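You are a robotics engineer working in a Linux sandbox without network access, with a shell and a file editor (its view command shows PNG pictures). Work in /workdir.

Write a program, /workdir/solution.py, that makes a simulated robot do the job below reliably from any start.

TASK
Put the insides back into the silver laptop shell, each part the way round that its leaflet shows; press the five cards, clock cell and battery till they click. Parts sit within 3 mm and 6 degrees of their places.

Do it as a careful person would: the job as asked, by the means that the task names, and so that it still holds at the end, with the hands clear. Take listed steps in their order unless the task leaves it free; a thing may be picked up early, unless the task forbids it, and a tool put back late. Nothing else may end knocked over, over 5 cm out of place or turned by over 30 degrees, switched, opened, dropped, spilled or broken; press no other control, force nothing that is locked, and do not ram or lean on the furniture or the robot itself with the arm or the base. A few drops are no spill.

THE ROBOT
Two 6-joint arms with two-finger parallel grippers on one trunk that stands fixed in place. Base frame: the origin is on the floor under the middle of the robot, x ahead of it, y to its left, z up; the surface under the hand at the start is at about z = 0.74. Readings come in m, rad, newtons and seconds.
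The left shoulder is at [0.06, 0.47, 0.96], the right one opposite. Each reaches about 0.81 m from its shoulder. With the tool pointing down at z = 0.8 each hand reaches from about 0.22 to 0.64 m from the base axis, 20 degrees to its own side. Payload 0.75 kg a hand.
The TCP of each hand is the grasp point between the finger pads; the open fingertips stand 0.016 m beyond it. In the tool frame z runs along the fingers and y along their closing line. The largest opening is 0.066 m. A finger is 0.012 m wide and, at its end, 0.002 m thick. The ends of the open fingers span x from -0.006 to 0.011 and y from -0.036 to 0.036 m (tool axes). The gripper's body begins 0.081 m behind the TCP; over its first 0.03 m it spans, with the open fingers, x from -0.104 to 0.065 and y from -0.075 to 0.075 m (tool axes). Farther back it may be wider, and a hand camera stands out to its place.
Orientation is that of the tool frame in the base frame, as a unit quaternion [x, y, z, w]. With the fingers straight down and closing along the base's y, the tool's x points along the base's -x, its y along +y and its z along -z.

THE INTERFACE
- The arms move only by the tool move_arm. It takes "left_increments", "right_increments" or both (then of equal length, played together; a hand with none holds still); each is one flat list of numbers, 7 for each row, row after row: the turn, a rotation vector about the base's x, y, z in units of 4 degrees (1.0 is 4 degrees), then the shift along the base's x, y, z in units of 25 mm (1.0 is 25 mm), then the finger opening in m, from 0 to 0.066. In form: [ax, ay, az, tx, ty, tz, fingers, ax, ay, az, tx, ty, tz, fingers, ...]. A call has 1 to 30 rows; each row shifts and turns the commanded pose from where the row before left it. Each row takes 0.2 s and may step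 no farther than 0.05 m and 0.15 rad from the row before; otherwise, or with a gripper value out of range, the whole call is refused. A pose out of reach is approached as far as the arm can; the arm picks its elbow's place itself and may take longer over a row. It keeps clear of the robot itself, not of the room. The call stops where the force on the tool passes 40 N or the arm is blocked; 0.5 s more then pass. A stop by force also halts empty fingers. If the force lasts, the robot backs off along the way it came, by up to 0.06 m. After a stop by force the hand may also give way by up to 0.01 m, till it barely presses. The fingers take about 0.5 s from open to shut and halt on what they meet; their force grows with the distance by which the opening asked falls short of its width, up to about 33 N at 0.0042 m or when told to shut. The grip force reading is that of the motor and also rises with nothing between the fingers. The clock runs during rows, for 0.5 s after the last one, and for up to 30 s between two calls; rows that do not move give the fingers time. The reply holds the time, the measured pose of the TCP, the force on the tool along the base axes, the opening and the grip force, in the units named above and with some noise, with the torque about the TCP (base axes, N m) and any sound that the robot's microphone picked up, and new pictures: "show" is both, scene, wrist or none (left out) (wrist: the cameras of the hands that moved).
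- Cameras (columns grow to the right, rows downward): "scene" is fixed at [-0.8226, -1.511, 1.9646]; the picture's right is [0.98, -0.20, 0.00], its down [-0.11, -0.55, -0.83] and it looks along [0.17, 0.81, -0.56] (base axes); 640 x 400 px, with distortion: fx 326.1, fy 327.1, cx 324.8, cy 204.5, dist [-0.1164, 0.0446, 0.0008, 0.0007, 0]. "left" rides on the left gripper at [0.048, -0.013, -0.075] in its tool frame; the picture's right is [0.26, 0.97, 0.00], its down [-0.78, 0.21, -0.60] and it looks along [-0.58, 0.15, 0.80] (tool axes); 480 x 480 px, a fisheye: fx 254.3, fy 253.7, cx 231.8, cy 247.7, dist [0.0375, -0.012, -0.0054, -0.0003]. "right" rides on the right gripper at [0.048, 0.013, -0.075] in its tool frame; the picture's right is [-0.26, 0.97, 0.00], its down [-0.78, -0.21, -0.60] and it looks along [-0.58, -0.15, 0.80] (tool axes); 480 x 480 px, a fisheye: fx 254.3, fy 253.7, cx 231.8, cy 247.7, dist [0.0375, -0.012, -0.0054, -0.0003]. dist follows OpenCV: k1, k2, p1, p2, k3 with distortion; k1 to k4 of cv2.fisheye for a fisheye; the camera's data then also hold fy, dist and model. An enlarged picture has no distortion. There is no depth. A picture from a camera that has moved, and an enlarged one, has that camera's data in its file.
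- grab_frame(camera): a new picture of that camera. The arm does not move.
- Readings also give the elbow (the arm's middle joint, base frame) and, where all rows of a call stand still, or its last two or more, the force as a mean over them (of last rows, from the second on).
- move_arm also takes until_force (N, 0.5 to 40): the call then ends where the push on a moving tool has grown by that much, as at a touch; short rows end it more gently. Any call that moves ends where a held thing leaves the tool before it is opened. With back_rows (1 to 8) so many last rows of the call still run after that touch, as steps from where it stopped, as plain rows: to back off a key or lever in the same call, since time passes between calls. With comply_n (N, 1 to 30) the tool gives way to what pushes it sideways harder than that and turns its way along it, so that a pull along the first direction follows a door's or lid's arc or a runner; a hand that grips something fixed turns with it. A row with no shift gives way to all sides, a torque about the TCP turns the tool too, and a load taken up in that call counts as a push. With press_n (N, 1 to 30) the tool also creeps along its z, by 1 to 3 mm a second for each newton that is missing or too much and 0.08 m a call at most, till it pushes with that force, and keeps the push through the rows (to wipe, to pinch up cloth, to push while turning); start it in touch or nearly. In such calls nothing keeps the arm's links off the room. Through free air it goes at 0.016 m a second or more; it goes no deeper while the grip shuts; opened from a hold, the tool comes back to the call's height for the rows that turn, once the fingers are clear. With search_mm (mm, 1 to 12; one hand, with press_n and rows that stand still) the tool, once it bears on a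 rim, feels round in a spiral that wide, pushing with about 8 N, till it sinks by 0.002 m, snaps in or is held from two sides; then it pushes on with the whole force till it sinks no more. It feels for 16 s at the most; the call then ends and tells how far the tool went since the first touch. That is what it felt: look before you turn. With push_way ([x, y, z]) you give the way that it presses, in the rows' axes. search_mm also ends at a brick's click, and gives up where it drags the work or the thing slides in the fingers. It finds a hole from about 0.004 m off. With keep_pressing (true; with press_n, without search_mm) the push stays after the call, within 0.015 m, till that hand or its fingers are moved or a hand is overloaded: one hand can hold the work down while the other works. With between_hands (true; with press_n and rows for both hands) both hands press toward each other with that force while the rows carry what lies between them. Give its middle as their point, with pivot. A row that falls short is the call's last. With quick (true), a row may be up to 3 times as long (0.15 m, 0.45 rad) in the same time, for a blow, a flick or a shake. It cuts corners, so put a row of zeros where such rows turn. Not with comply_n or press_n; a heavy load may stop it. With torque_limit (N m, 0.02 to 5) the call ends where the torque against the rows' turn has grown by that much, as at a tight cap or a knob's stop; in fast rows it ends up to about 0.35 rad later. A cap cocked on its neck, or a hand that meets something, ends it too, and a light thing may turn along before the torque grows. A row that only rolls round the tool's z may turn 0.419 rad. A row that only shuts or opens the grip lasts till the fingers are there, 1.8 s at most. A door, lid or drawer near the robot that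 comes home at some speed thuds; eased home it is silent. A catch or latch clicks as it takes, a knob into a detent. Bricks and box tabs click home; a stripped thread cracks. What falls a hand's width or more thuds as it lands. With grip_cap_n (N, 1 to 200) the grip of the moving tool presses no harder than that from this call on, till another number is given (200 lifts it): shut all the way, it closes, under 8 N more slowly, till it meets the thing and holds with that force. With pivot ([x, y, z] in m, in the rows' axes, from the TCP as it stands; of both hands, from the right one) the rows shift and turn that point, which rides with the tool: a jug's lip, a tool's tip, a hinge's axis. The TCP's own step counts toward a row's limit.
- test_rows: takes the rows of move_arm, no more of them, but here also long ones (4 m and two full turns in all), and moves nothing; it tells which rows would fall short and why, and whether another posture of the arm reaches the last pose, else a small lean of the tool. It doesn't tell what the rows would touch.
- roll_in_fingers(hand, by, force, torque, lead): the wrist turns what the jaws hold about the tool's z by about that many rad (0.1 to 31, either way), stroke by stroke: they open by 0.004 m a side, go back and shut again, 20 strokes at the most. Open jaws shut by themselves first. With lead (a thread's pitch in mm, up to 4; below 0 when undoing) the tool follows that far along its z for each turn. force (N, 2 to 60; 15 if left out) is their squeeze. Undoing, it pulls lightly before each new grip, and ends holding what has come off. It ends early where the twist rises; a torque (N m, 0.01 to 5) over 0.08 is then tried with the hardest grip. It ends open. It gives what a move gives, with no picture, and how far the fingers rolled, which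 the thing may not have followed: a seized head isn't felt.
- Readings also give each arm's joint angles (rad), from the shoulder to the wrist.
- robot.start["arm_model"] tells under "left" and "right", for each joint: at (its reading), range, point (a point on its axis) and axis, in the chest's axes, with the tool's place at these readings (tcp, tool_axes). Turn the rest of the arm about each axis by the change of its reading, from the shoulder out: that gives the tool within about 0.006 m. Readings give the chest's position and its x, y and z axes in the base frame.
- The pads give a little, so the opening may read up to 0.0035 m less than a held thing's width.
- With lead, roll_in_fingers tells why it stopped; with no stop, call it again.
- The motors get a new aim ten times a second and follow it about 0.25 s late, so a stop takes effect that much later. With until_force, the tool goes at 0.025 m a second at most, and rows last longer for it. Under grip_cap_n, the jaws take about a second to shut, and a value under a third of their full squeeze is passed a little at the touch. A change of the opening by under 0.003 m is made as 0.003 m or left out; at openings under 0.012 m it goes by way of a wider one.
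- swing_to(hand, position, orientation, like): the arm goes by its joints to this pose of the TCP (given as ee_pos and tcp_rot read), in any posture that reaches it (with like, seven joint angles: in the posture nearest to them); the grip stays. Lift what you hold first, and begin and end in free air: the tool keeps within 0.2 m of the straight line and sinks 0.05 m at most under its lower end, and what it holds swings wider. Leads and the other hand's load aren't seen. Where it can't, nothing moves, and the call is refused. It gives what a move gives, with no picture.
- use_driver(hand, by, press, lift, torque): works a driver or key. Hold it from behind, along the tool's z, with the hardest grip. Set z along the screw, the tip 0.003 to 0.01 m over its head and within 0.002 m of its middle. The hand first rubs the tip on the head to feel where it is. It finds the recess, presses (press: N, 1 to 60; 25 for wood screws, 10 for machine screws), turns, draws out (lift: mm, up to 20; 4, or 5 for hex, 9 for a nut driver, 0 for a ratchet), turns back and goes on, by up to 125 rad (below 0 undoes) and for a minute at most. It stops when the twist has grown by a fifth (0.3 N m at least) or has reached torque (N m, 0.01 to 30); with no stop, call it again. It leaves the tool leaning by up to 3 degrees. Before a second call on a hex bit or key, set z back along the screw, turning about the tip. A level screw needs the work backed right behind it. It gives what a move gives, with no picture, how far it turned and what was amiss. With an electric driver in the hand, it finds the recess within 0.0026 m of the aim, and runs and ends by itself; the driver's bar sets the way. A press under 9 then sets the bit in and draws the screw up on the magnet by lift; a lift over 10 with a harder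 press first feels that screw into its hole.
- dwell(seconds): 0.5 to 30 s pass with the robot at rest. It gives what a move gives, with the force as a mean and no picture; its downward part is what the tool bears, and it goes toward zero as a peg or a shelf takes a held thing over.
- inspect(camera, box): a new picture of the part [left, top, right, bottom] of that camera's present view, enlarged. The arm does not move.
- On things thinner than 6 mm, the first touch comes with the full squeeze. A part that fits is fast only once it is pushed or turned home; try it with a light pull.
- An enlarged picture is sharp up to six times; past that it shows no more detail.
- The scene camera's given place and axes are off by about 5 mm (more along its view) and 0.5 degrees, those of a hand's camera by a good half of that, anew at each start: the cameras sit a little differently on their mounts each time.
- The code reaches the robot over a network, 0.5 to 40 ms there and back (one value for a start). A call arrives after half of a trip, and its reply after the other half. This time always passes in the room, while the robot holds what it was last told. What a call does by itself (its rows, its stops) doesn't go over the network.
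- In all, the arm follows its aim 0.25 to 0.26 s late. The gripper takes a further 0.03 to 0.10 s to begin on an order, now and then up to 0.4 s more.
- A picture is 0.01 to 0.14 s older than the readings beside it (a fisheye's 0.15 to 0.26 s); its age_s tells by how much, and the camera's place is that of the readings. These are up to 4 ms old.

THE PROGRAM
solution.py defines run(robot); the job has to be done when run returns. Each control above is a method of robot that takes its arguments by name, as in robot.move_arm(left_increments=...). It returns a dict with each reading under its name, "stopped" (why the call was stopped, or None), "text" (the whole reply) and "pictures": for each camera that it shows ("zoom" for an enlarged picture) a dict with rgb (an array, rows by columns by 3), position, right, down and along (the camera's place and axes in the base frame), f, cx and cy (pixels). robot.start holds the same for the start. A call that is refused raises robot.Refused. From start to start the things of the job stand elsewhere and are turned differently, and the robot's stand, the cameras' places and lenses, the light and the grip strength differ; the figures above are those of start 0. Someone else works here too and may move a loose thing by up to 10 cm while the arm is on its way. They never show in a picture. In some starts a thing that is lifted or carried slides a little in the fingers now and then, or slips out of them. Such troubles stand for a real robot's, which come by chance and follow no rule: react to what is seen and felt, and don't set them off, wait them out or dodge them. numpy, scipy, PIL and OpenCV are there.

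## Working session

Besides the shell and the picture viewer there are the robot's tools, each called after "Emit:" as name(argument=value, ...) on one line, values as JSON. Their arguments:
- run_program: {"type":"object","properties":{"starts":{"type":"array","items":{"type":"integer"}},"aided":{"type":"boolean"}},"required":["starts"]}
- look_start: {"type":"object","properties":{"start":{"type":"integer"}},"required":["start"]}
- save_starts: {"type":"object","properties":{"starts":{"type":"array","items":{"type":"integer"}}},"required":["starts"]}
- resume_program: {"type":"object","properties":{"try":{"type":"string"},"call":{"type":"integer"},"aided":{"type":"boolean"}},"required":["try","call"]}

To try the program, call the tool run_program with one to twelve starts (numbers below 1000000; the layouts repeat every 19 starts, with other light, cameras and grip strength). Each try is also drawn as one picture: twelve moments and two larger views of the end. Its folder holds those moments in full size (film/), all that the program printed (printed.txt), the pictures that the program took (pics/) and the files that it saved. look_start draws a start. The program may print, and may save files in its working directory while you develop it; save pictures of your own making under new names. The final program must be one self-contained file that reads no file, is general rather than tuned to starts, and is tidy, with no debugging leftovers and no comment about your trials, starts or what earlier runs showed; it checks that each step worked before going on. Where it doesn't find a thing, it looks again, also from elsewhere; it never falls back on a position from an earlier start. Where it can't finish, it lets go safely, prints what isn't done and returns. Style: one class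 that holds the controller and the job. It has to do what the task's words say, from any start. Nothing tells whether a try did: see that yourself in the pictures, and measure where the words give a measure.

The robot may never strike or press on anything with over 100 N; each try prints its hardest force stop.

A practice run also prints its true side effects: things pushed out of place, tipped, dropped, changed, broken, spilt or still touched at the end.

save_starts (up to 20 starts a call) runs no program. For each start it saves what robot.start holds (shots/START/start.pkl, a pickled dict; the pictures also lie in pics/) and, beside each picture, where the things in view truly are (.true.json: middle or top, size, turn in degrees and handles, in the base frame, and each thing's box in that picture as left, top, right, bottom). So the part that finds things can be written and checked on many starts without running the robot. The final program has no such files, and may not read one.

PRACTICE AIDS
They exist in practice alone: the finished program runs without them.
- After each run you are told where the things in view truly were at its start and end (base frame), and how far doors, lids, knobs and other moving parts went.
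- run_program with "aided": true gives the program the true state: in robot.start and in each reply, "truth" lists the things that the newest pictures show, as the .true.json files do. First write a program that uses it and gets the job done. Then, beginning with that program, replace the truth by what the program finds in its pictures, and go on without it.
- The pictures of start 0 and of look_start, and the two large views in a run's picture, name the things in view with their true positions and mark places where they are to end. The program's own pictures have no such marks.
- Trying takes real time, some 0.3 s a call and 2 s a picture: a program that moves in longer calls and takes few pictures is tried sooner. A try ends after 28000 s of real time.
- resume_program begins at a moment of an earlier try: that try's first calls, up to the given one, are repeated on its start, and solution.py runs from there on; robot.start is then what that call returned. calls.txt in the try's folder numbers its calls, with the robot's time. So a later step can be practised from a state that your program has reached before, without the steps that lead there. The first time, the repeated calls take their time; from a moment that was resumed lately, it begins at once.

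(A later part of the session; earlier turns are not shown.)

```bash
cd /workdir; ls; wc -l src/*.py; cat dev/mk.sh; cat dev/relay.py; cat dev/job.py; cat dev/full1.py
```

```text
__pycache__
dev
pics
runs
shots
solution.py
src
src_048
src_056
src_057
src_058
src_059
start0
   144 src/a_geom.py
   368 src/b_models.py
   321 src/c_vision.py
   251 src/m_motion.py
   102 src/n_look.py
   120 src/o_find.py
    99 src/p_plan.py
   385 src/q_handle.py
   212 src/r_plates.py
    91 src/z_job.py
  2093 total
cd /workdir; cat src/[a-z]_*.py "$@" > solution.py; python3 -m py_compile solution.py && wc -l solution.py
def run(robot):
    a=begin(robot);LIMIT[:]=900,500
    try:
        a.calibrate();a.sweep();p=[p for p in a.parts if p.kind=='drive'][0]
        for _ in range(14):
            if p.lying: break
            try: a.locate(p);a.coax(p)
            except RuntimeError as e: a.recover(p)
        mv=a.robot.r.move_arm;W=[0]
        sd=a.send
        def send(h,aims,o):
            r=sd(h,aims,o)
            if W[0]:
                a.robot.grab_frame(camera='scene');T=a.tip(h)
                log('      tip',T[:3,3]*1e3,'roll %.1f'%np.degrees(T[2,1]),'bear %.1f gap %.1f'%(a.bearing(h),a.reading[h+'_finger_gap']*1e3),*[(t['centre'],t['yaw'],t['tilt']) for t in a.robot.truth if 'drive' in t['name']])
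            return r
        a.send=send
        rl=a.release
        def release(h,*x):
            W[0]=1;a.send(h,[a.aim[h]],{}) if 0 else None
            a.robot.grab_frame(camera='scene');log('      HELD',d6(difference(a.tip(h)@a.held[h].place,flat(0,0,.74))) if a.held[h] else '',a.tip(h)[:3,3]*1e3,*[(t['centre'],t['yaw'],t['tilt']) for t in a.robot.truth if 'drive' in t['name']])
            rl(h,*x);W[0]=0
        a.release=release
        for i in range(8):
            a.locate(p);place=a.shell.pose@flat((-.02,0,.02)[i%3],.0845,.004,np.pi/2);o=grips(p.kind)
            c=a.efforts(p,p.pose,o)+a.efforts(p,place,o)+o.costs;c2=a.efforts(p,p.pose,o)+a.efforts(p,place@flat(0,0,0,np.pi),o)+o.costs
            if c2[1].min()<c[1].min(): c,place=c2,place@flat(0,0,0,np.pi)
            g=c[1].argmin();leg=SimpleNamespace(hand='right',tip=o.tips[g],width=o.widths[g],rough=False)
            log('RELAY',i,c[1].min());a.pick(p,leg);a.move('right',shifted(a.tip('right'),UP*.02),pace=.005);a.measure_hold('right');a.put_down('right',place)
            a.examine(p);a.robot.grab_frame(camera='scene');t=[t for t in a.robot.truth if 'drive' in t['name']][0];log('AFTER',t['centre'],t['tilt'])
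            if t['tilt']<80: break
    except (KeyboardInterrupt,RuntimeError) as e: print('END',e)
def report(a):
    save(a,'end');print('t=%.0f'%a.reading['clock'],'NOT DONE:',[(p.kind,p.trouble) for p in a.parts if not a.done(p)])
def job(a,parts):
    for p in parts:
        if p.kind=='caddy' and FRESH[0]: a.sweep()
        if not a.done(p): a.work_on(p)
    report(a)
FRESH=[1]
def run(robot):
    a=begin(robot)
    try: a.run()
    except KeyboardInterrupt: pass
    report(a)
```

```bash
cd /workdir; cat src/a_geom.py src/b_models.py
```

```text
from contextlib import suppress
from functools import cache
from heapq import heappop, heappush
from itertools import pairwise, product
from types import SimpleNamespace

import cv2
import numpy as np
from numpy.lib.stride_tricks import sliding_window_view
from scipy.ndimage import gaussian_filter1d
from scipy.optimize import least_squares
from scipy.spatial.transform import Rotation

MM = 1e-3
DEG = np.pi / 180
UP = np.array([0., 0., 1.])


def turn(vector):
    return cv2.Rodrigues(np.asarray(vector, float))[0]


def turn_vector(matrix):
    return Rotation.from_matrix(matrix[:3, :3]).as_rotvec()


def pose(position=(0, 0, 0), rotation=None):
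    matrix = np.eye(4)
    matrix[:3, 3] = position
    if rotation is not None:
        matrix[:3, :3] = rotation
    return matrix


def flat(x, y, z, yaw=0.):
    return pose((x, y, z), turn(UP * yaw))


def inverse(matrix):
    return pose(-matrix[:3, 3] @ matrix[:3, :3], matrix[:3, :3].T)


def apply(matrix, points):
    """Points moved by a pose, or by each of many poses."""
    origin = matrix[:3, 3] if matrix.ndim == 2 else matrix[..., None, :3, 3]
    return np.asarray(points) @ np.swapaxes(matrix[..., :3, :3], -1, -2) + origin


def shifted(matrix, shift):
    return pose(matrix[:3, 3] + shift, matrix[:3, :3])


def nudged(matrix, step):
    """The pose moved by a shift and a turn about its own origin, both in the outer axes."""
    return pose(matrix[:3, 3] + step[:3], turn(step[3:]) @ matrix[:3, :3])


def squared(matrix):
    """A pose rid of the rounding errors of many products."""
    return pose(matrix[:3, 3], turn(turn_vector(matrix)))


def difference(goal, start):
    return np.r_[goal[:3, 3] - start[:3, 3], turn_vector(goal[:3, :3] @ start[:3, :3].T)]


def yaw_of(matrix):
    return np.arctan2(matrix[1, 0] - matrix[0, 1], matrix[0, 0] + matrix[1, 1])


def wrap(angle):
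    return (angle + np.pi) % (2 * np.pi) - np.pi


def norm(vector):
    return np.linalg.norm(vector, axis=-1)


def unit(vector):
    return vector / np.maximum(norm(vector), 1e-12)[..., None]


def tool_axes(heading, lean=0., roll=0.):
    """Tool rotation: fingers down, leaning toward `heading`, closing across it."""
    return turn(UP * heading) @ turn([0, -lean, 0]) @ turn([roll, 0, 0]) @ np.diag([-1., 1., -1.])


# Arm geometry. Joint angles are those of the right arm; the left arm's are mirrored on reading.
HANDS = ('left', 'right')
SHOULDER = {'left': np.array([.06, .47, .96]), 'right': np.array([.06, -.47, .96])}
MIRROR = {'left': np.array([-1, 1, 1, -1, 1, -1]), 'right': np.ones(6)}
UPPER_ARM, CRANK, FOREARM, HAND = np.hypot(.3, .06), np.arctan2(.06, .3), .3, .1995
LOW = np.array([-1.9, -1.815, CRANK + .23, -2.5, .18, -3.054])
HIGH = np.array([1.9, 1.222, 3.107, 2.5, 2.199, 3.054])
FLANGE = np.array([[0., 0, 1], [0, 1, 0], [-1, 0, 0]])


def forward(hand, q):
    """Tool pose and Jacobian at the joint angles q."""
    waist = turn([0, 0, q[0]])
    elbow = SHOULDER[hand] + UPPER_ARM * waist @ [np.sin(q[1] + CRANK), 0, np.cos(q[1] + CRANK)]
    forearm = waist @ turn([0, q[1] + q[2] - np.pi / 2, 0])
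    wrist = elbow + FOREARM * forearm[:, 0]
    palm = forearm @ turn([q[3], 0, 0]) @ turn([0, q[4], 0])
    tcp = wrist + HAND * palm[:, 0]
    axes = np.array([UP, waist[:, 1], waist[:, 1], forearm[:, 0], palm[:, 1], palm[:, 0]])
    points = np.array([SHOULDER[hand], SHOULDER[hand], elbow, wrist, wrist, wrist])
    jacobian = np.vstack([np.cross(axes, tcp - points).T, axes.T])
    return pose(tcp, palm @ turn([q[5], 0, 0]) @ FLANGE), jacobian


def backward(hand, tool, near=None):
    """Joint angles of one or many tool poses, with the wrist bent down (or as at `near`); NaN beyond reach."""
    x, y, z = np.moveaxis(tool[..., :3, 3] - HAND * tool[..., :3, 2] - SHOULDER[hand], -1, 0)
    bend = (x * x + y * y + z * z - UPPER_ARM ** 2 - FOREARM ** 2) / (2 * UPPER_ARM * FOREARM)
    bend = np.arccos(np.where(np.abs(bend) <= 1, bend, np.nan))
    waist = np.arctan2(y, x)
    upper = np.arctan2(np.hypot(x, y), z) - np.arctan2(FOREARM * np.sin(bend), UPPER_ARM + FOREARM * np.cos(bend))
    along = np.stack([np.sin(upper + bend) * np.cos(waist), np.sin(upper + bend) * np.sin(waist), np.cos(upper + bend)], -1)
    across = np.stack([-np.sin(waist), np.cos(waist), 0 * waist], -1)
    rest = np.stack([along, across, np.cross(along, across)], -2) @ tool[..., :3, :3] @ FLANGE.T
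    q = np.stack([waist, upper - CRANK, bend + CRANK, np.arctan2(rest[..., 1, 0], -rest[..., 2, 0]),
                  np.arccos(np.clip(rest[..., 0, 0], -1, 1)), np.arctan2(rest[..., 0, 1], rest[..., 0, 2])], -1)
    if near is not None and abs(wrap(q[3] - near[3])) > np.pi / 2 and q[4] + near[4] < .8:
        q[3:] = wrap(q[3] + np.pi), -q[4], wrap(q[5] + np.pi)
    return q


def leeway(q):
    """How far joint angles stay from their limits and from a stretched elbow or wrist; negative beyond."""
    return np.nan_to_num(np.minimum(q - LOW, HIGH - q).min(-1), nan=-1)


STIFFNESS = np.array([43., 265, 227, 78, 37, 10.4])


def slack(hand, q):
    """Where the joints' aims lie from their angles: the sag, and half the width of the friction band."""
    tool, jacobian = forward(hand, q)
    lever = np.cross(tool[:3, 2], jacobian[3:].T)[:, 2]
    forearm = np.sin(q[1] + q[2])
    shoulder = 15 * np.sin(q[1] + CRANK) + 12 * forearm + 5 * lever[1]
    sag = -np.array([0, shoulder, 10 * forearm + 3 * lever[2], 0, 4 * lever[4], 0])
    return sag * 1e-3, np.array([3.8, 1.5 + .44 * abs(shoulder), 5, 1.5, 1, 4]) * 1e-3
# What the things look like: upright prisms, in mm, each in its own frame with z = 0 at its underside.
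COLOURS = {
    'soot': (27, 27, 26), 'black': (58, 58, 57), 'grey': (127, 125, 123), 'silver': (159, 155, 148), 'steel': (162, 167, 169),
    'metal': (182, 181, 174), 'chrome': (211, 208, 203), 'white': (228, 227, 223), 'cream': (224, 220, 196),
    'brass': (160, 156, 132), 'tan': (125, 110, 95), 'gold': (175, 150, 85), 'yellow': (232, 193, 62), 'copper': (165, 101, 60), 'red': (152, 78, 75),
    'rose': (161, 71, 92), 'pink': (209, 154, 161), 'green': (68, 115, 76), 'blue': (70, 101, 142), 'mat': (82, 115, 142),
    'slate': (112, 114, 116)}


def prism(points, low, high, colour):
    outline = np.array(points, float) * MM
    return [SimpleNamespace(outline=outline, low=low * MM, high=high * MM, colour=colour, bounds=(outline.min(0), outline.max(0)))]


def box(x, y, length, width, low, high, colour, radius=0):
    angles = (np.arange(4)[:, None] + ([.1, .5, .9] if radius else [.5])).ravel() * np.pi / 2
    rays = np.c_[np.cos(angles), np.sin(angles)]
    return prism((x, y) + np.sign(rays) * (length / 2 - radius, width / 2 - radius) + rays * radius, low, high, colour)


def oval(x, y, length, width, low, high, colour):
    angles = np.arange(24) * np.pi / 12
    return prism(np.c_[x + np.cos(angles) * length / 2, y + np.sin(angles) * width / 2], low, high, colour)


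def disc(x, y, diameter, low, high, colour):
    return oval(x, y, diameter, diameter, low, high, colour)


def bar(start, end, width, low, high, colour):
    along = unit(np.subtract(end, start, dtype=float)) * width / 2
    across = np.array([-along[1], along[0]])
    return prism([start - across, end - across, end + across, start + across], low, high, colour)


def pocket(x, y, length, width, arm, thick, low, high, colour):
    """Four corner brackets round an opening."""
    return join(box(x + i * (length + thick - arm) / 2, y + j * (width + thick) / 2, arm + thick, thick, low, high, colour)
                + box(x + i * (length + thick) / 2, y + j * (width - arm) / 2, thick, arm, low, high, colour)
                for i in SIDES for j in SIDES)


def level(solid, z):
    points = np.full((len(solid.outline), 3), float(z))
    points[:, :2] = solid.outline
    return points


def corners(solids):
    return np.vstack([level(solid, z) for solid in solids for z in (solid.low, solid.high)])


def moved(solids, place):
    return join(prism(apply(place, level(solid, 0))[:, :2] / MM, *(place[2, 3] + np.array([solid.low, solid.high])) / MM, solid.colour)
                for solid in solids)


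def join(groups):
    return [solid for group in groups for solid in group]


SIDES = (-1, 1)
SHAPES = {
    'shell': (
        box(0, 0, 370, 245, 1, 4, 'silver')
        + box(0, 121.3, 370, 2.4, 4, 15.5, 'steel') + box(-183.8, 0, 2.4, 245, 4, 15.5, 'steel')
        + box(-28, -121.3, 314, 2.4, 4, 15.5, 'steel') + box(165, -121.3, 40, 2.4, 4, 15.5, 'steel')
        + box(183.8, 94.7, 2.4, 55.6, 4, 15.5, 'steel')
        + join(disc(x, y, 8, 4, 7.8, 'black') + disc(x, y, 4.8, 7.8, 7.8, 'gold') for x, y in (
            (-88, 58.8), (-30, 31.8), (43, 58.8), (27, 21.8), (-40.1, -35.2), (27, -66.2), (-40.1, -88.2), (-88, -110.2)))
        + join(disc(x, y, 8, 4, 7.8, 'black') + disc(x, y, 3.4, 7.8, 13, 'gold') for x, y in ((-88, -8.2), (43, -110.2)))
        + join(disc(-105, y, 3.5, 4, 14.7, 'gold') for y in (54.8, 8.8))
        + join(box(i * 162.5, 96.1, 36.8, 38.6, 4, 9.8, 'black') + pocket(i * 122, 96, 25.2, 39.2, 6, 2.1, 4, 9.4, 'black')
               + join(disc(i * 151, 96.1 + j * 12, 3.3, 9.8, 15.5, 'gold') for j in SIDES) for i in SIDES)
        + pocket(0, 94.8, 205.4, 45.3, 10, 2.1, 4, 12.3, 'black') + box(50, 70.1, 25.3, 3.7, 4, 11.8, 'black')
        + pocket(-143, -66.2, 71.2, 101.2, 10, 2.3, 4, 9.5, 'black') + box(-143, -12.5, 40, 5.8, 4, 10.8, 'black')
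        + pocket(92, -92.1, 61.2, 43.2, 6, 2.2, 4, 8.3, 'black')
        + pocket(164, -92.1, 27.2, 43.2, 6, 2.2, 4, 8.3, 'black')
        + pocket(136.6, -108.2, 13.3, 17.3, 3.2, 2, 4, 8.7, 'black')
        + join(box(118.1, 1.9 + j * 64.8, 123.4, 2.3, 4, 11.2, 'black') + box(63, 1.9 + j * 64.8, 14, 2.3, 11.2, 17.5, 'black')
               + box(63, 1.9 + j * 62.5, 14, 7, 17.5, 19, 'metal') for j in SIDES)
        + box(54.2, 1.9, 4.4, 43.7, 4, 13.6, 'black')),
    'board': (
        box(0, -.1, 145, 183, 0, 1.8, 'blue') + box(0, 0, 26, 26, 1.8, 16, 'soot')
        + join(disc(x, y, 9.1, 1.8, 1.8, 'copper') + disc(x, y, 4.6, 1.8, 1.8, 'blue') for x, y in ((-65.5, 17.2), (65.5, -85)))
        + box(-35.5, 57.4, 42.2, 42.2, 1.8, 5.1, 'rose') + pocket(-35.5, 57.4, 36.2, 36.2, 5.2, 2.2, 5.1, 7.2, 'rose')
        + join(disc(-35.5, 57.4 + j * 27, 8, 1.8, 8.2, 'grey') + disc(-35.5, 57.4 + j * 27, 2.8, 8.2, 15, 'grey') for j in SIDES)
        + join(box(x, y, length - 5, width - 5, 1.8, 5.1, 'black') + pocket(x, y, length + .8, width + .8, 3.9, 2.3, 1.8, 7.9, 'cream')
               + box(x - length / 2 - 2.6, y, 4.4, width - 9, 1.8, 5.6, 'white') for x, y, length, width in (
                   (6.7, 57.4, 22, 42), (49.8, 47.5, 30, 68), (49.8, -40.8, 30, 68), (-41.5, -16.8, 30, 27), (-41.5, -63, 26, 22)))
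        + disc(2.7, -63, 25.3, 1.8, 4.5, 'cream') + box(2.7, -63, 3.8, 11.8, 4.5, 4.5, 'gold')
        + join(disc(2.7 + i * 8.3, -63 + j * 8.3, 2.4, 4.5, 7.5, 'cream') for i in SIDES for j in SIDES)
        + join(box(x, y, 6.8, 6.8, 1.8, 5.1, 'grey') for x, y in ((-65.5, 63.5), (-65.5, 51.5), (-65.5, 39.5), (-47.5, 17.3)))),
    'chip': (
        box(0, 0, 34.8, 34.8, 0, 1.4, 'green') + box(0, 0, 12.5, 11, 1.4, 1.6, 'grey') + box(-1, 14, 16, 5, 1.4, 1.4, 'black')
        + box(-4, -15.2, 3, 3, 1.4, 1.4, 'white') + prism([(-16.7, 16.7), (-16.7, 14.2), (-14.2, 16.7)], 1.4, 1.4, 'gold')),
    'memory': (
        box(0, 0, 30, 68, 0, 1.4, 'green') + box(-13.3, 0, 3, 63, 1.4, 1.4, 'gold')
        + join(box(3, j * y, 13.8, 12, 1.4, 2.8, 'black') for y in (8, 24) for j in SIDES) + box(4, 0, 9.1, 34.2, 2.8, 2.8, 'white')),
    'storage': (
        box(0, 0, 22, 42, 0, 1.4, 'black') + box(-9.3, 0, 3, 37, 1.4, 1.4, 'gold')
        + box(2, 0, 14, 36, 1.4, 3, 'black') + box(2, 0, 10.1, 33.1, 3, 3, 'white')),
    'modem': (
        box(0, 0, 26, 22, 0, 1.4, 'red') + box(-11.3, 0, 3, 17, 1.4, 1.4, 'gold')
        + box(2, 0, 18, 16, 1.4, 3, 'black') + box(2, 0, 14.1, 13.2, 3, 3, 'white')),
    'radio': (
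        box(0, 0, 30, 27, 0, 1.4, 'green') + box(-13.3, 0, 3, 22, 1.4, 1.4, 'gold') + box(2, 0, 21.8, 20.8, 1.4, 3, 'chrome')),
    'cell': disc(0, 0, 20, 0, 3.2, 'metal'),
    'blower': (
        box(0, 0, 60, 60, 0, 10, 'black', 5) + disc(-2, 0, 17.3, 10, 10, 'white') + box(-27, 0, 5, 50.4, 10, 10, 'yellow')),
    'reader': (
        box(0, 0, 60, 42, 0, 1.4, 'green') + box(0, -4, 53.8, 32.8, 1.4, 8, 'chrome') + box(12, 16.8, 22, 4.8, 1.4, 4.4, 'cream')
        + join(box(x, -4, 4.8, 13.8, 8, 8, 'black') for x in (-16, 0, 16))),
    'port': (
        box(0, 0, 26, 42, 0, 1.4, 'green') + box(-9, 0, 4, 16, 1.4, 4.2, 'cream')
        + join(box(5, j * 10, 15, 14, 1.4, 8, 'chrome') for j in SIDES)),
    'jack': box(0, 0, 12, 16, 0, 14.4, 'yellow', 1) + box(0, -5, 9, 3.9, 15, 15, 'black'),
    'speaker': box(0, 0, 24, 38, 0, 11.4, 'black', 3.3) + box(0, 0, 9.1, 19.1, 12.3, 12.3, 'chrome', 4.4),
    'hinge': (
        box(0, 0, 34, 38, 0, 2, 'brass', 3) + join(disc(-10, j * 12, 5, 2, 2, 'black') for j in SIDES)
        + box(1.5, 0, 15, 7.8, 9, 9, 'tan') + box(3, 0, 3.8, 11.8, 2, 12.6, 'brass') + box(12, 0, 5.3, 11.3, 6, 51.9, 'steel')),
    'caddy': (
        box(0, 0, 70, 100, 0, 9, 'black') + box(0, -2, 69, 95.2, 9.4, 9.4, 'chrome') + box(0, 48, 36, 3.2, 9, 9, 'gold')
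        + disc(0, 31, 15.7, 9.4, 9.4, 'grey') + disc(0, 31, 12.8, 9.4, 9.4, 'chrome') + box(0, -12, 56, 58, 9.4, 9.4, 'white')),
    'drive': (
        box(1.3, 0, 126, 125.5, 0, 13, 'steel') + box(-63, 0, 2.8, 128, 0, 13.5, 'black') + box(3.4, 0, 62, 46, 13, 13, 'white')),
    'upright caddy': box(-.3, 0, 8.8, 100, 0, 70, 'black') + box(4.4, -2, .6, 95.2, .5, 69.5, 'chrome'),
    'upright drive': box(0, 0, 13, 125.5, 0, 126, 'steel') + box(0, 0, 13.5, 128, 126, 128.7, 'black'),
    'battery': (
        box(0, 0, 204, 44.3, 0, 16, 'black', 4) + box(-24.2, 0, 84.3, 28.2, 18, 18, 'white') + box(50.8, -18, 26, 5.2, 18, 18, 'yellow')),
    'pipe': (
        box(-59, -1, 15, 60, 0, 11.5, 'copper') + box(56, 0, 28, 28, 7.5, 10.5, 'copper') + box(56, 0, 13.7, 66, 10.5, 11.8, 'steel')
        + join(disc(56, j * 27, 4.4, 11.8, 11.8, 'black') for j in SIDES)
        + join(bar(start, end, 7.7, 11.5, 14.2, 'copper') for start, end in pairwise(
            ((-59, -30.4), (-59, 20.8), (-51, 28), (-.6, 28), (9.1, 21.3), (23.1, 4.1), (34, 0), (69, 0))))),
}
FINGER = MM * np.array([(5, .2, 0), (-5, .2, 0), (5, 2, 0), (-5, 2, 0), (-40, 9, -95), (-40, 46, -95), (23, 9, -95), (23, 46, -95)])


def fingers(tip, gap, margin=0.):
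    """The corners of both fingers."""
    grown = (FINGER[:, None] + margin * np.array([(1, 1, 1), (1, -1, 1), (-1, -1, 1), (-1, 1, 1)])).reshape(-1, 3)
    return [apply(tip, (grown + (0, gap / 2, 0)) * (1, side, 1)) for side in SIDES]


def finger_skin():
    """Points on the surface of one finger, close together at its end."""
    rings = []
    for depth in (0, 2, 5, 9, 14, 20, 28, 38, 50, 62, 80):
        across = np.linspace(-5 - .37 * depth, 5 + .19 * depth + 4 * (depth > 40), 7)
        inner, outer = .2 + .1 * depth, 2 + .45 * depth
        rings += [(x, y, -depth) for x in across for y in (inner, outer)] + [(x, (inner + outer) / 2, -depth) for x in across[[0, -1]]]
    return MM * np.array(rings)


SKIN = finger_skin()
BODY = MM * np.array([(x, y, z) for x in np.linspace(-107, 62, 7) for y in np.linspace(-75, 75, 5) for z in (-97, -127)])


def gripper(gap):
    return np.vstack([(SKIN + (0, gap / 2, 0)) * (1, side, 1) for side in SIDES] + [BODY])


def clearance(points, things, most=.012):
    """The least distance, up to `most`, from each set of points to the things."""
    flat_points = points.reshape(-1, 3)
    least = np.full(len(flat_points), most)

    def within(points, low, high, top):
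        x, y, z = points.T
        return np.flatnonzero((z < top + most) & (x > low[0] - most) & (x < high[0] + most) & (y > low[1] - most) & (y < high[1] + most))

    for thing in things:
        hull = apply(thing.pose, corners(thing.solids))
        near = within(flat_points, hull.min(0), hull.max(0), hull[:, 2].max())
        local = apply(inverse(thing.pose), flat_points[near])
        for solid in thing.solids if len(near) else []:
            close = within(local, *solid.bounds, solid.high)
            if len(close):
                normals = unit(np.roll(solid.outline, -1, 0) - solid.outline) @ [[0, -1], [1, 0]]
                aside = (local[close, :2] @ normals.T - (solid.outline * normals).sum(1)).max(1)
                least[near[close]] = np.minimum(least[near[close]], np.maximum(aside, local[close, 2] - solid.high))
    return least.reshape(points.shape[:-1]).min(-1)


# The leaflet's steps: each part, what it sits on, and its place there (x, y, z in mm, turn in degrees).
STEPS = (
    ('blower', 'shell', -128, 31.8, 4, 0), ('jack', 'shell', 136.6, -108.2, 4, 0), ('board', 'shell', -22.5, -25.3, 7.8, 0),
    ('chip', 'board', -35.5, 57.4, 5.6, 0), ('pipe', 'board', -91.5, 57.4, -2, 0),
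    ('memory', 'board', 49.8, 47.5, 5.1, 0), ('memory', 'board', 49.8, -40.8, 5.1, 0), ('cell', 'board', 2.7, -63, 4.5, 0),
    ('modem', 'board', -41.5, -63, 5.1, 0), ('radio', 'board', -41.5, -16.8, 5.1, 0), ('storage', 'board', 6.7, 57.4, 5.1, 0),
    ('port', 'shell', 164, -92.1, 4, 0), ('reader', 'shell', 92, -92.1, 4, 0),
    ('caddy', 'shell', -143, -66.2, 4, 0), ('drive', 'shell', 120.7, 1.9, 4, 180),
    ('speaker', 'shell', -122, 96, 4, 0), ('speaker', 'shell', 122, 96, 4, 0), ('battery', 'shell', 0, 94.8, 4, 0),
    ('hinge', 'shell', -161, 96.1, 9.8, 180), ('hinge', 'shell', 161, 96.1, 9.8, 0))
CARDS = ('memory', 'storage', 'modem', 'radio')
THIN = (*CARDS, 'chip', 'cell')
CLICKING = (*CARDS, 'cell', 'battery')
UNDER = {**dict.fromkeys(THIN, ['board']), 'pipe': ['blower', 'chip']}
EQUAL_TURNS = {'speaker': (0, 180), 'cell': range(0, 360, 15)}
PEDESTAL = .0135

# The two hinges differ only in the mottling of their plates: this is the right one's less the left one's, along one side, 2 mm a cell.
MOTTLING = np.array([[int(digit) - 4 for digit in row] for row in (
    '344344346434445', '223344357643456', '654465324653335', '555564113653213', '235455125564334')])

# Where to pinch each part: x, y, the closing line's direction, the width there, the fingertips' height, and a cost.
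PINCHES = {
    'blower': [(0, y, 0, 60, 3, abs(y) / 20) for y in (-10, 0, 10)] + [(x, 0, 90, 60, 3, abs(x) / 20) for x in (-10, 0, 10)],
    'jack': [(0, 0, 0, 12, 6.5, 0), (0, 0, 90, 16, 6.5, .2)],
    'board': [(0, 0, 0, 26, 5, 0), (0, 0, 90, 26, 5, 0)],
    'chip': [(0, 0, 0, 34.8, -.6, 0), (0, 0, 90, 34.8, -.6, .2)],
    'pipe': [(-20, 28, 90, 7.7, 9.5, .2), (-10, 28, 90, 7.7, 9.5, 0), (16, 12.7, 39, 7.7, 9.5, .3)],
    'memory': [(0, y, 0, 30, -.3, abs(y) / 20) for y in (-12, 0, 12)],
    'storage': [(0, 0, 0, 22, -.3, .6), (0, 0, 90, 42, -.3, 0)],
    'modem': [(0, 0, 0, 26, -.3, .6), (0, 0, 90, 22, -.3, 0)],
    'radio': [(0, 0, 0, 30, -.3, .6), (0, 0, 90, 27, -.3, 0)],
    'cell': [(0, 0, direction, 20, .3, 0) for direction in range(0, 180, 30)],
    'port': [(5, 0, 90, 34, 2.5, 0), (5, -10, 0, 15, 4.6, .8), (5, 10, 0, 15, 4.6, .8)],
    'reader': [(0, -4, 0, 53.8, 2.5, .2), (-8, -4, 90, 32.8, 2.5, 0)],
    'speaker': [(0, 0, 0, 24, 4, 0), (0, 0, 90, 38, 6, .1), (0, 0, 0, 24, 6, .2)],
    'battery': [(x, 0, 90, 44, z, abs(x) / 20 + (z < 7)) for x in (-20, -10, 0, 10, 20) for z in (2, 9.5)],
    'hinge': [(12, 0, 0, 6, 25, 0), (12, 0, 90, 12, 25, .2)],
    'upright caddy': [(0, 0, 0, 9.4, 48, 0)],
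    'upright drive': [(0, 0, 0, 13, 104, 0)],
}
TOWING = {'battery': [(x, 0, 90, 44, 9.5, .5) for x in (-90, -70, -45, 45, 70, 90)]}

# The squeeze in N, the height of what guides a part into its place, and how far above its place it may be let go.
HANDLING = {kind: SimpleNamespace(squeeze=squeeze, rim=rim * MM, drop=drop * MM) for kinds, squeeze, rim, drop in (
    (CARDS, 12, 2.8, 1.6), (['chip'], 12, 1.8, 1.2), (['cell'], 10, 3, 1.3), (['blower'], 20, 10.7, 0), (['board'], 200, 5.2, 0),
    (['pipe'], 20, 6, 0), (['jack', 'port', 'reader'], 15, 4.7, 0), (['speaker'], 25, 5.7, 0), (['hinge'], 15, 5.7, 0),
    (['battery'], 200, 8.3, 4.5), (['upright caddy'], 200, 5.5, 1.8), (['upright drive'], 200, 7.2, 1.8)) for kind in kinds}

# A small part that slips out of the fingers may land on its back, where it shows no marks, and the jack also on a side.
FALLEN = {'fallen ' + kind: kind for kind in (*THIN, 'blower', 'port', 'reader', 'speaker', 'jack')}
SHAPES.update({name: moved(SHAPES[kind][:1], flat(0, 0, max(solid.high for solid in SHAPES[kind]) - SHAPES[kind][0].high))
               for name, kind in FALLEN.items()})
SHAPES.update({'sidelong jack': box(0, 0, 14.4, 16, 0, 12, 'yellow', 1), 'endwise jack': box(0, 0, 14.4, 12, 0, 16, 'yellow', 1)})
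FALLEN.update({'sidelong jack': 'jack', 'endwise jack': 'jack'})
HANDLING.update({name: HANDLING[kind] for name, kind in FALLEN.items()})
PINCHES.update({
    name: [(*np.roll((end * max(0, size[axis] / 2 - 9), 0), axis), 90 - 90 * axis, size[1 - axis], -.3 if kind in THIN else 4, 0)
           for size in [np.ptp(SHAPES[name][0].outline, axis=0) / MM] for axis in (0, 1) for end in SIDES]
    for name, kind in FALLEN.items()})


def footprint(solids, spacing=.008):
    """Points all over the underside of a shape's hull."""
    hull = cv2.convexHull(np.float32(corners(solids)[:, :2]))
    rim = [np.linspace(a, b, int(norm(b - a) / spacing * 2) + 1, endpoint=False) for a, b in pairwise([*hull[:, 0], hull[0, 0]])]
    inner = [(x, y) for x in np.arange(-.12, .12, spacing) for y in np.arange(-.12, .12, spacing)
             if cv2.pointPolygonTest(hull, (x, y), False) > 0]
    return np.pad(np.vstack([*rim, inner]), ((0, 0), (0, 1)))


def ways(kind, tips, widths, costs, rough=False):
    """Grips in a part's own frame: fingertip poses, widths, costs and the points of the just opened gripper."""
    points = [apply(tip, gripper(width + 3 * MM)) + UP * HANDLING[kind].drop for tip, width in zip(tips, widths)]
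    return SimpleNamespace(tips=np.array(tips), widths=np.array(widths), costs=np.array(costs), points=np.array(points),
                           rough=np.full(len(tips), rough))


@cache
def grips(kind, rough=False):
    """All ways to pinch a part. Rough ones may be askew to its sides, too flat for the camera or, to tow it, far off its middle."""
    found, pinches, askew = [], PINCHES[kind] + TOWING.get(kind, []) * rough, (-30, -15, 0, 15, 30) if rough else (0,)
    pad = MM * np.array([(x, 0, -depth) for x in np.linspace(-5, 5, 21) for depth in np.arange(0, 3, .5)])
    for (x, y, direction, width, height, cost), skew, side, lean in product(pinches, askew, SIDES, range(-36, 55 if rough else 37, 6)):
        top = max(solid.high for solid in SHAPES[kind] if cv2.pointPolygonTest(np.float32(solid.outline), (x * MM, y * MM), True) > -.004)
        axes = tool_axes((direction + skew + 90 * side) * DEG, lean * DEG)
        points = pad @ axes.T
        z = height * MM - points[:, 2].min()
        middle = points[points[:, 2] + z < top].mean(0)
        width = width / np.cos(skew * DEG) + 14 * abs(np.tan(skew * DEG))
        hidden = kind == 'hinge' and axes[0, 0] > .5 and lean < -20
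        cost += (lean / 50) ** 2 + abs(skew) / (3 if kind in TOWING else 10) + 6 * hidden
        found.append((pose((x * MM - middle[0], y * MM - middle[1], z), axes), width * MM, cost))
    room = clearance(ways(kind, *zip(*found)).points, [SimpleNamespace(solids=SHAPES[kind], pose=np.eye(4))])
    return ways(kind, *zip(*(way for way, free in zip(found, room) if free > .3 * MM and way[1] < .062)), rough)


# The caddy and the drive are wider than the fingers open. Each is pushed till its foot, its +x end, meets the shell, is tipped up
# there, taken by its faces, set on its foot at a slant some way short of its place, lowered, and nudged home.
PLATES = {'caddy': MM * np.array([70, 100, 9.4]), 'drive': MM * np.array([128.7, 127, 13.2])}
SHORT = {'caddy': .0065, 'drive': .026}
SLANT = 45 * DEG


def tipped(kind, angle):
    """A plate tipped up about the lower edge of its foot."""
    foot = flat(PLATES[kind][0] / 2, 0, 0)
    return foot @ pose(rotation=turn([0, angle, 0])) @ inverse(foot)


def upright(kind):
    """The frame of a plate's upright shape in its own."""
    return pose(PLATES[kind] * (.5, 0, .5), turn([0, -np.pi / 2, 0]))


def halves(kind, side):
    """Half a plate's length and width when it is pushed toward one of its four sides, and the opening to push it with."""
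    length, width = PLATES[kind][side % 2] / 2, PLATES[kind][1 - side % 2] / 2
    return length, width, np.minimum(2 * width - .018, .066)


@cache
def pushers(kind, heights, shut):
    """Poses of fingertips that push along x on a plate's edge at x = 0, some mm above its underside, and their costs.
    Open fingers push side by side, shut ones with the back of one of them."""
    tips, costs, ridges = [], [], np.linspace(FINGER[[2, 3]], FINGER[[7, 5]], 200).reshape(-1, 3)
    for height, heading, lean in product(heights, np.radians((90, -90) if shut else (0, 180)), range(-24, 49, 12)):
        axes = tool_axes(heading, lean * DEG)
        points = np.vstack([ridges, ridges * (1, -1, 1)]) @ axes.T
        z = height * MM - points[:, 2].min()
        points = points[points[:, 2] + z < PLATES[kind][2]]
        tips.append(pose((-points[:, 0].max(), -points[:, 1].mean(), z), axes))
        costs.append(((lean - 12 * np.cos(heading)) / 30) ** 2 + (height - heights[0]) / 2)
    return np.array(tips), np.array(costs)


def lever_point(kind, angle, height):
    """Where a point on a plate's rear end gets to when the plate is tipped up with its foot against a stop."""
    length, _, thickness = PLATES[kind]
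    return apply(tipped(kind, angle), (-length / 2, 0, height)) - (thickness * np.sin(angle), 0, 0)


@cache
def levers(kind, step):
    """Ways for the open fingers to tip a plate up by the pad of one of them, the tool rolling along for part of the way."""
    paths, costs = [], []
    for side, lean, follow in product(SIDES, (0, 15, 30, -15), (50, 40, 30)):
        paths.append([])
        for angle in np.radians(np.arange(0, 91, step)):
            axes = turn([0, min(angle, follow * DEG) - 14 * DEG, 0]) @ tool_axes(side * np.pi / 2, lean * DEG)
            point = lever_point(kind, angle, .003 + .005 * abs(np.sin(lean * DEG)))
            paths[-1].append(pose(point - side * axes[:, 1] * .033, axes))
        costs.append(abs(lean) / 20 + (50 - follow) / 10)
    return np.array(paths), np.array(costs)


def twist(starts, ends):
    """The steady motion between places (x + i y, yaw) in the plane: the way in the mover's own axes, and the turn."""
    angle = wrap((ends - starts)[..., 1].real)
    return (ends - starts)[..., 0] * np.exp(-1j * (starts[..., 1] + angle / 2)) / np.sinc(angle / 2 / np.pi), angle


def glide(start, way, angle, shares):
    """The positions and headings, as complex numbers, at shares of a steady motion."""
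    way, angle = way[..., None] * shares, angle[..., None] * shares
    return start[0] + way * np.exp(1j * (start[1] + angle / 2)) * np.sinc(angle / 2 / np.pi), np.exp(1j * (start[1] + angle))


def level_poses(positions, headings, z):
    matrices = np.tile(flat(0, 0, z), (len(positions), 1, 1))
    for column, values in ((0, headings), (1, 1j * headings), (3, positions)):
        matrices[:, 0, column], matrices[:, 1, column] = values.real, values.imag
    return matrices


def thrust(kind, way, angle):
    """How to push a plate through steady motions: toward which side, where across it, and how near that comes to slipping."""
    side = np.rint(np.angle(way) / np.pi * 2).astype(int) % 4
    way = way / 1j ** side + 1e-9
    length, width, gap = halves(kind, side)
    across = -((length ** 2 + width ** 2 / 3) * angle + length * way.imag) / way.real
    play = width - gap / 2 - .007
    return side, np.clip(across, -play, play), np.maximum(np.abs(way.imag) / (.005 + .1 * way.real), np.abs(across) / (width - .012))
```

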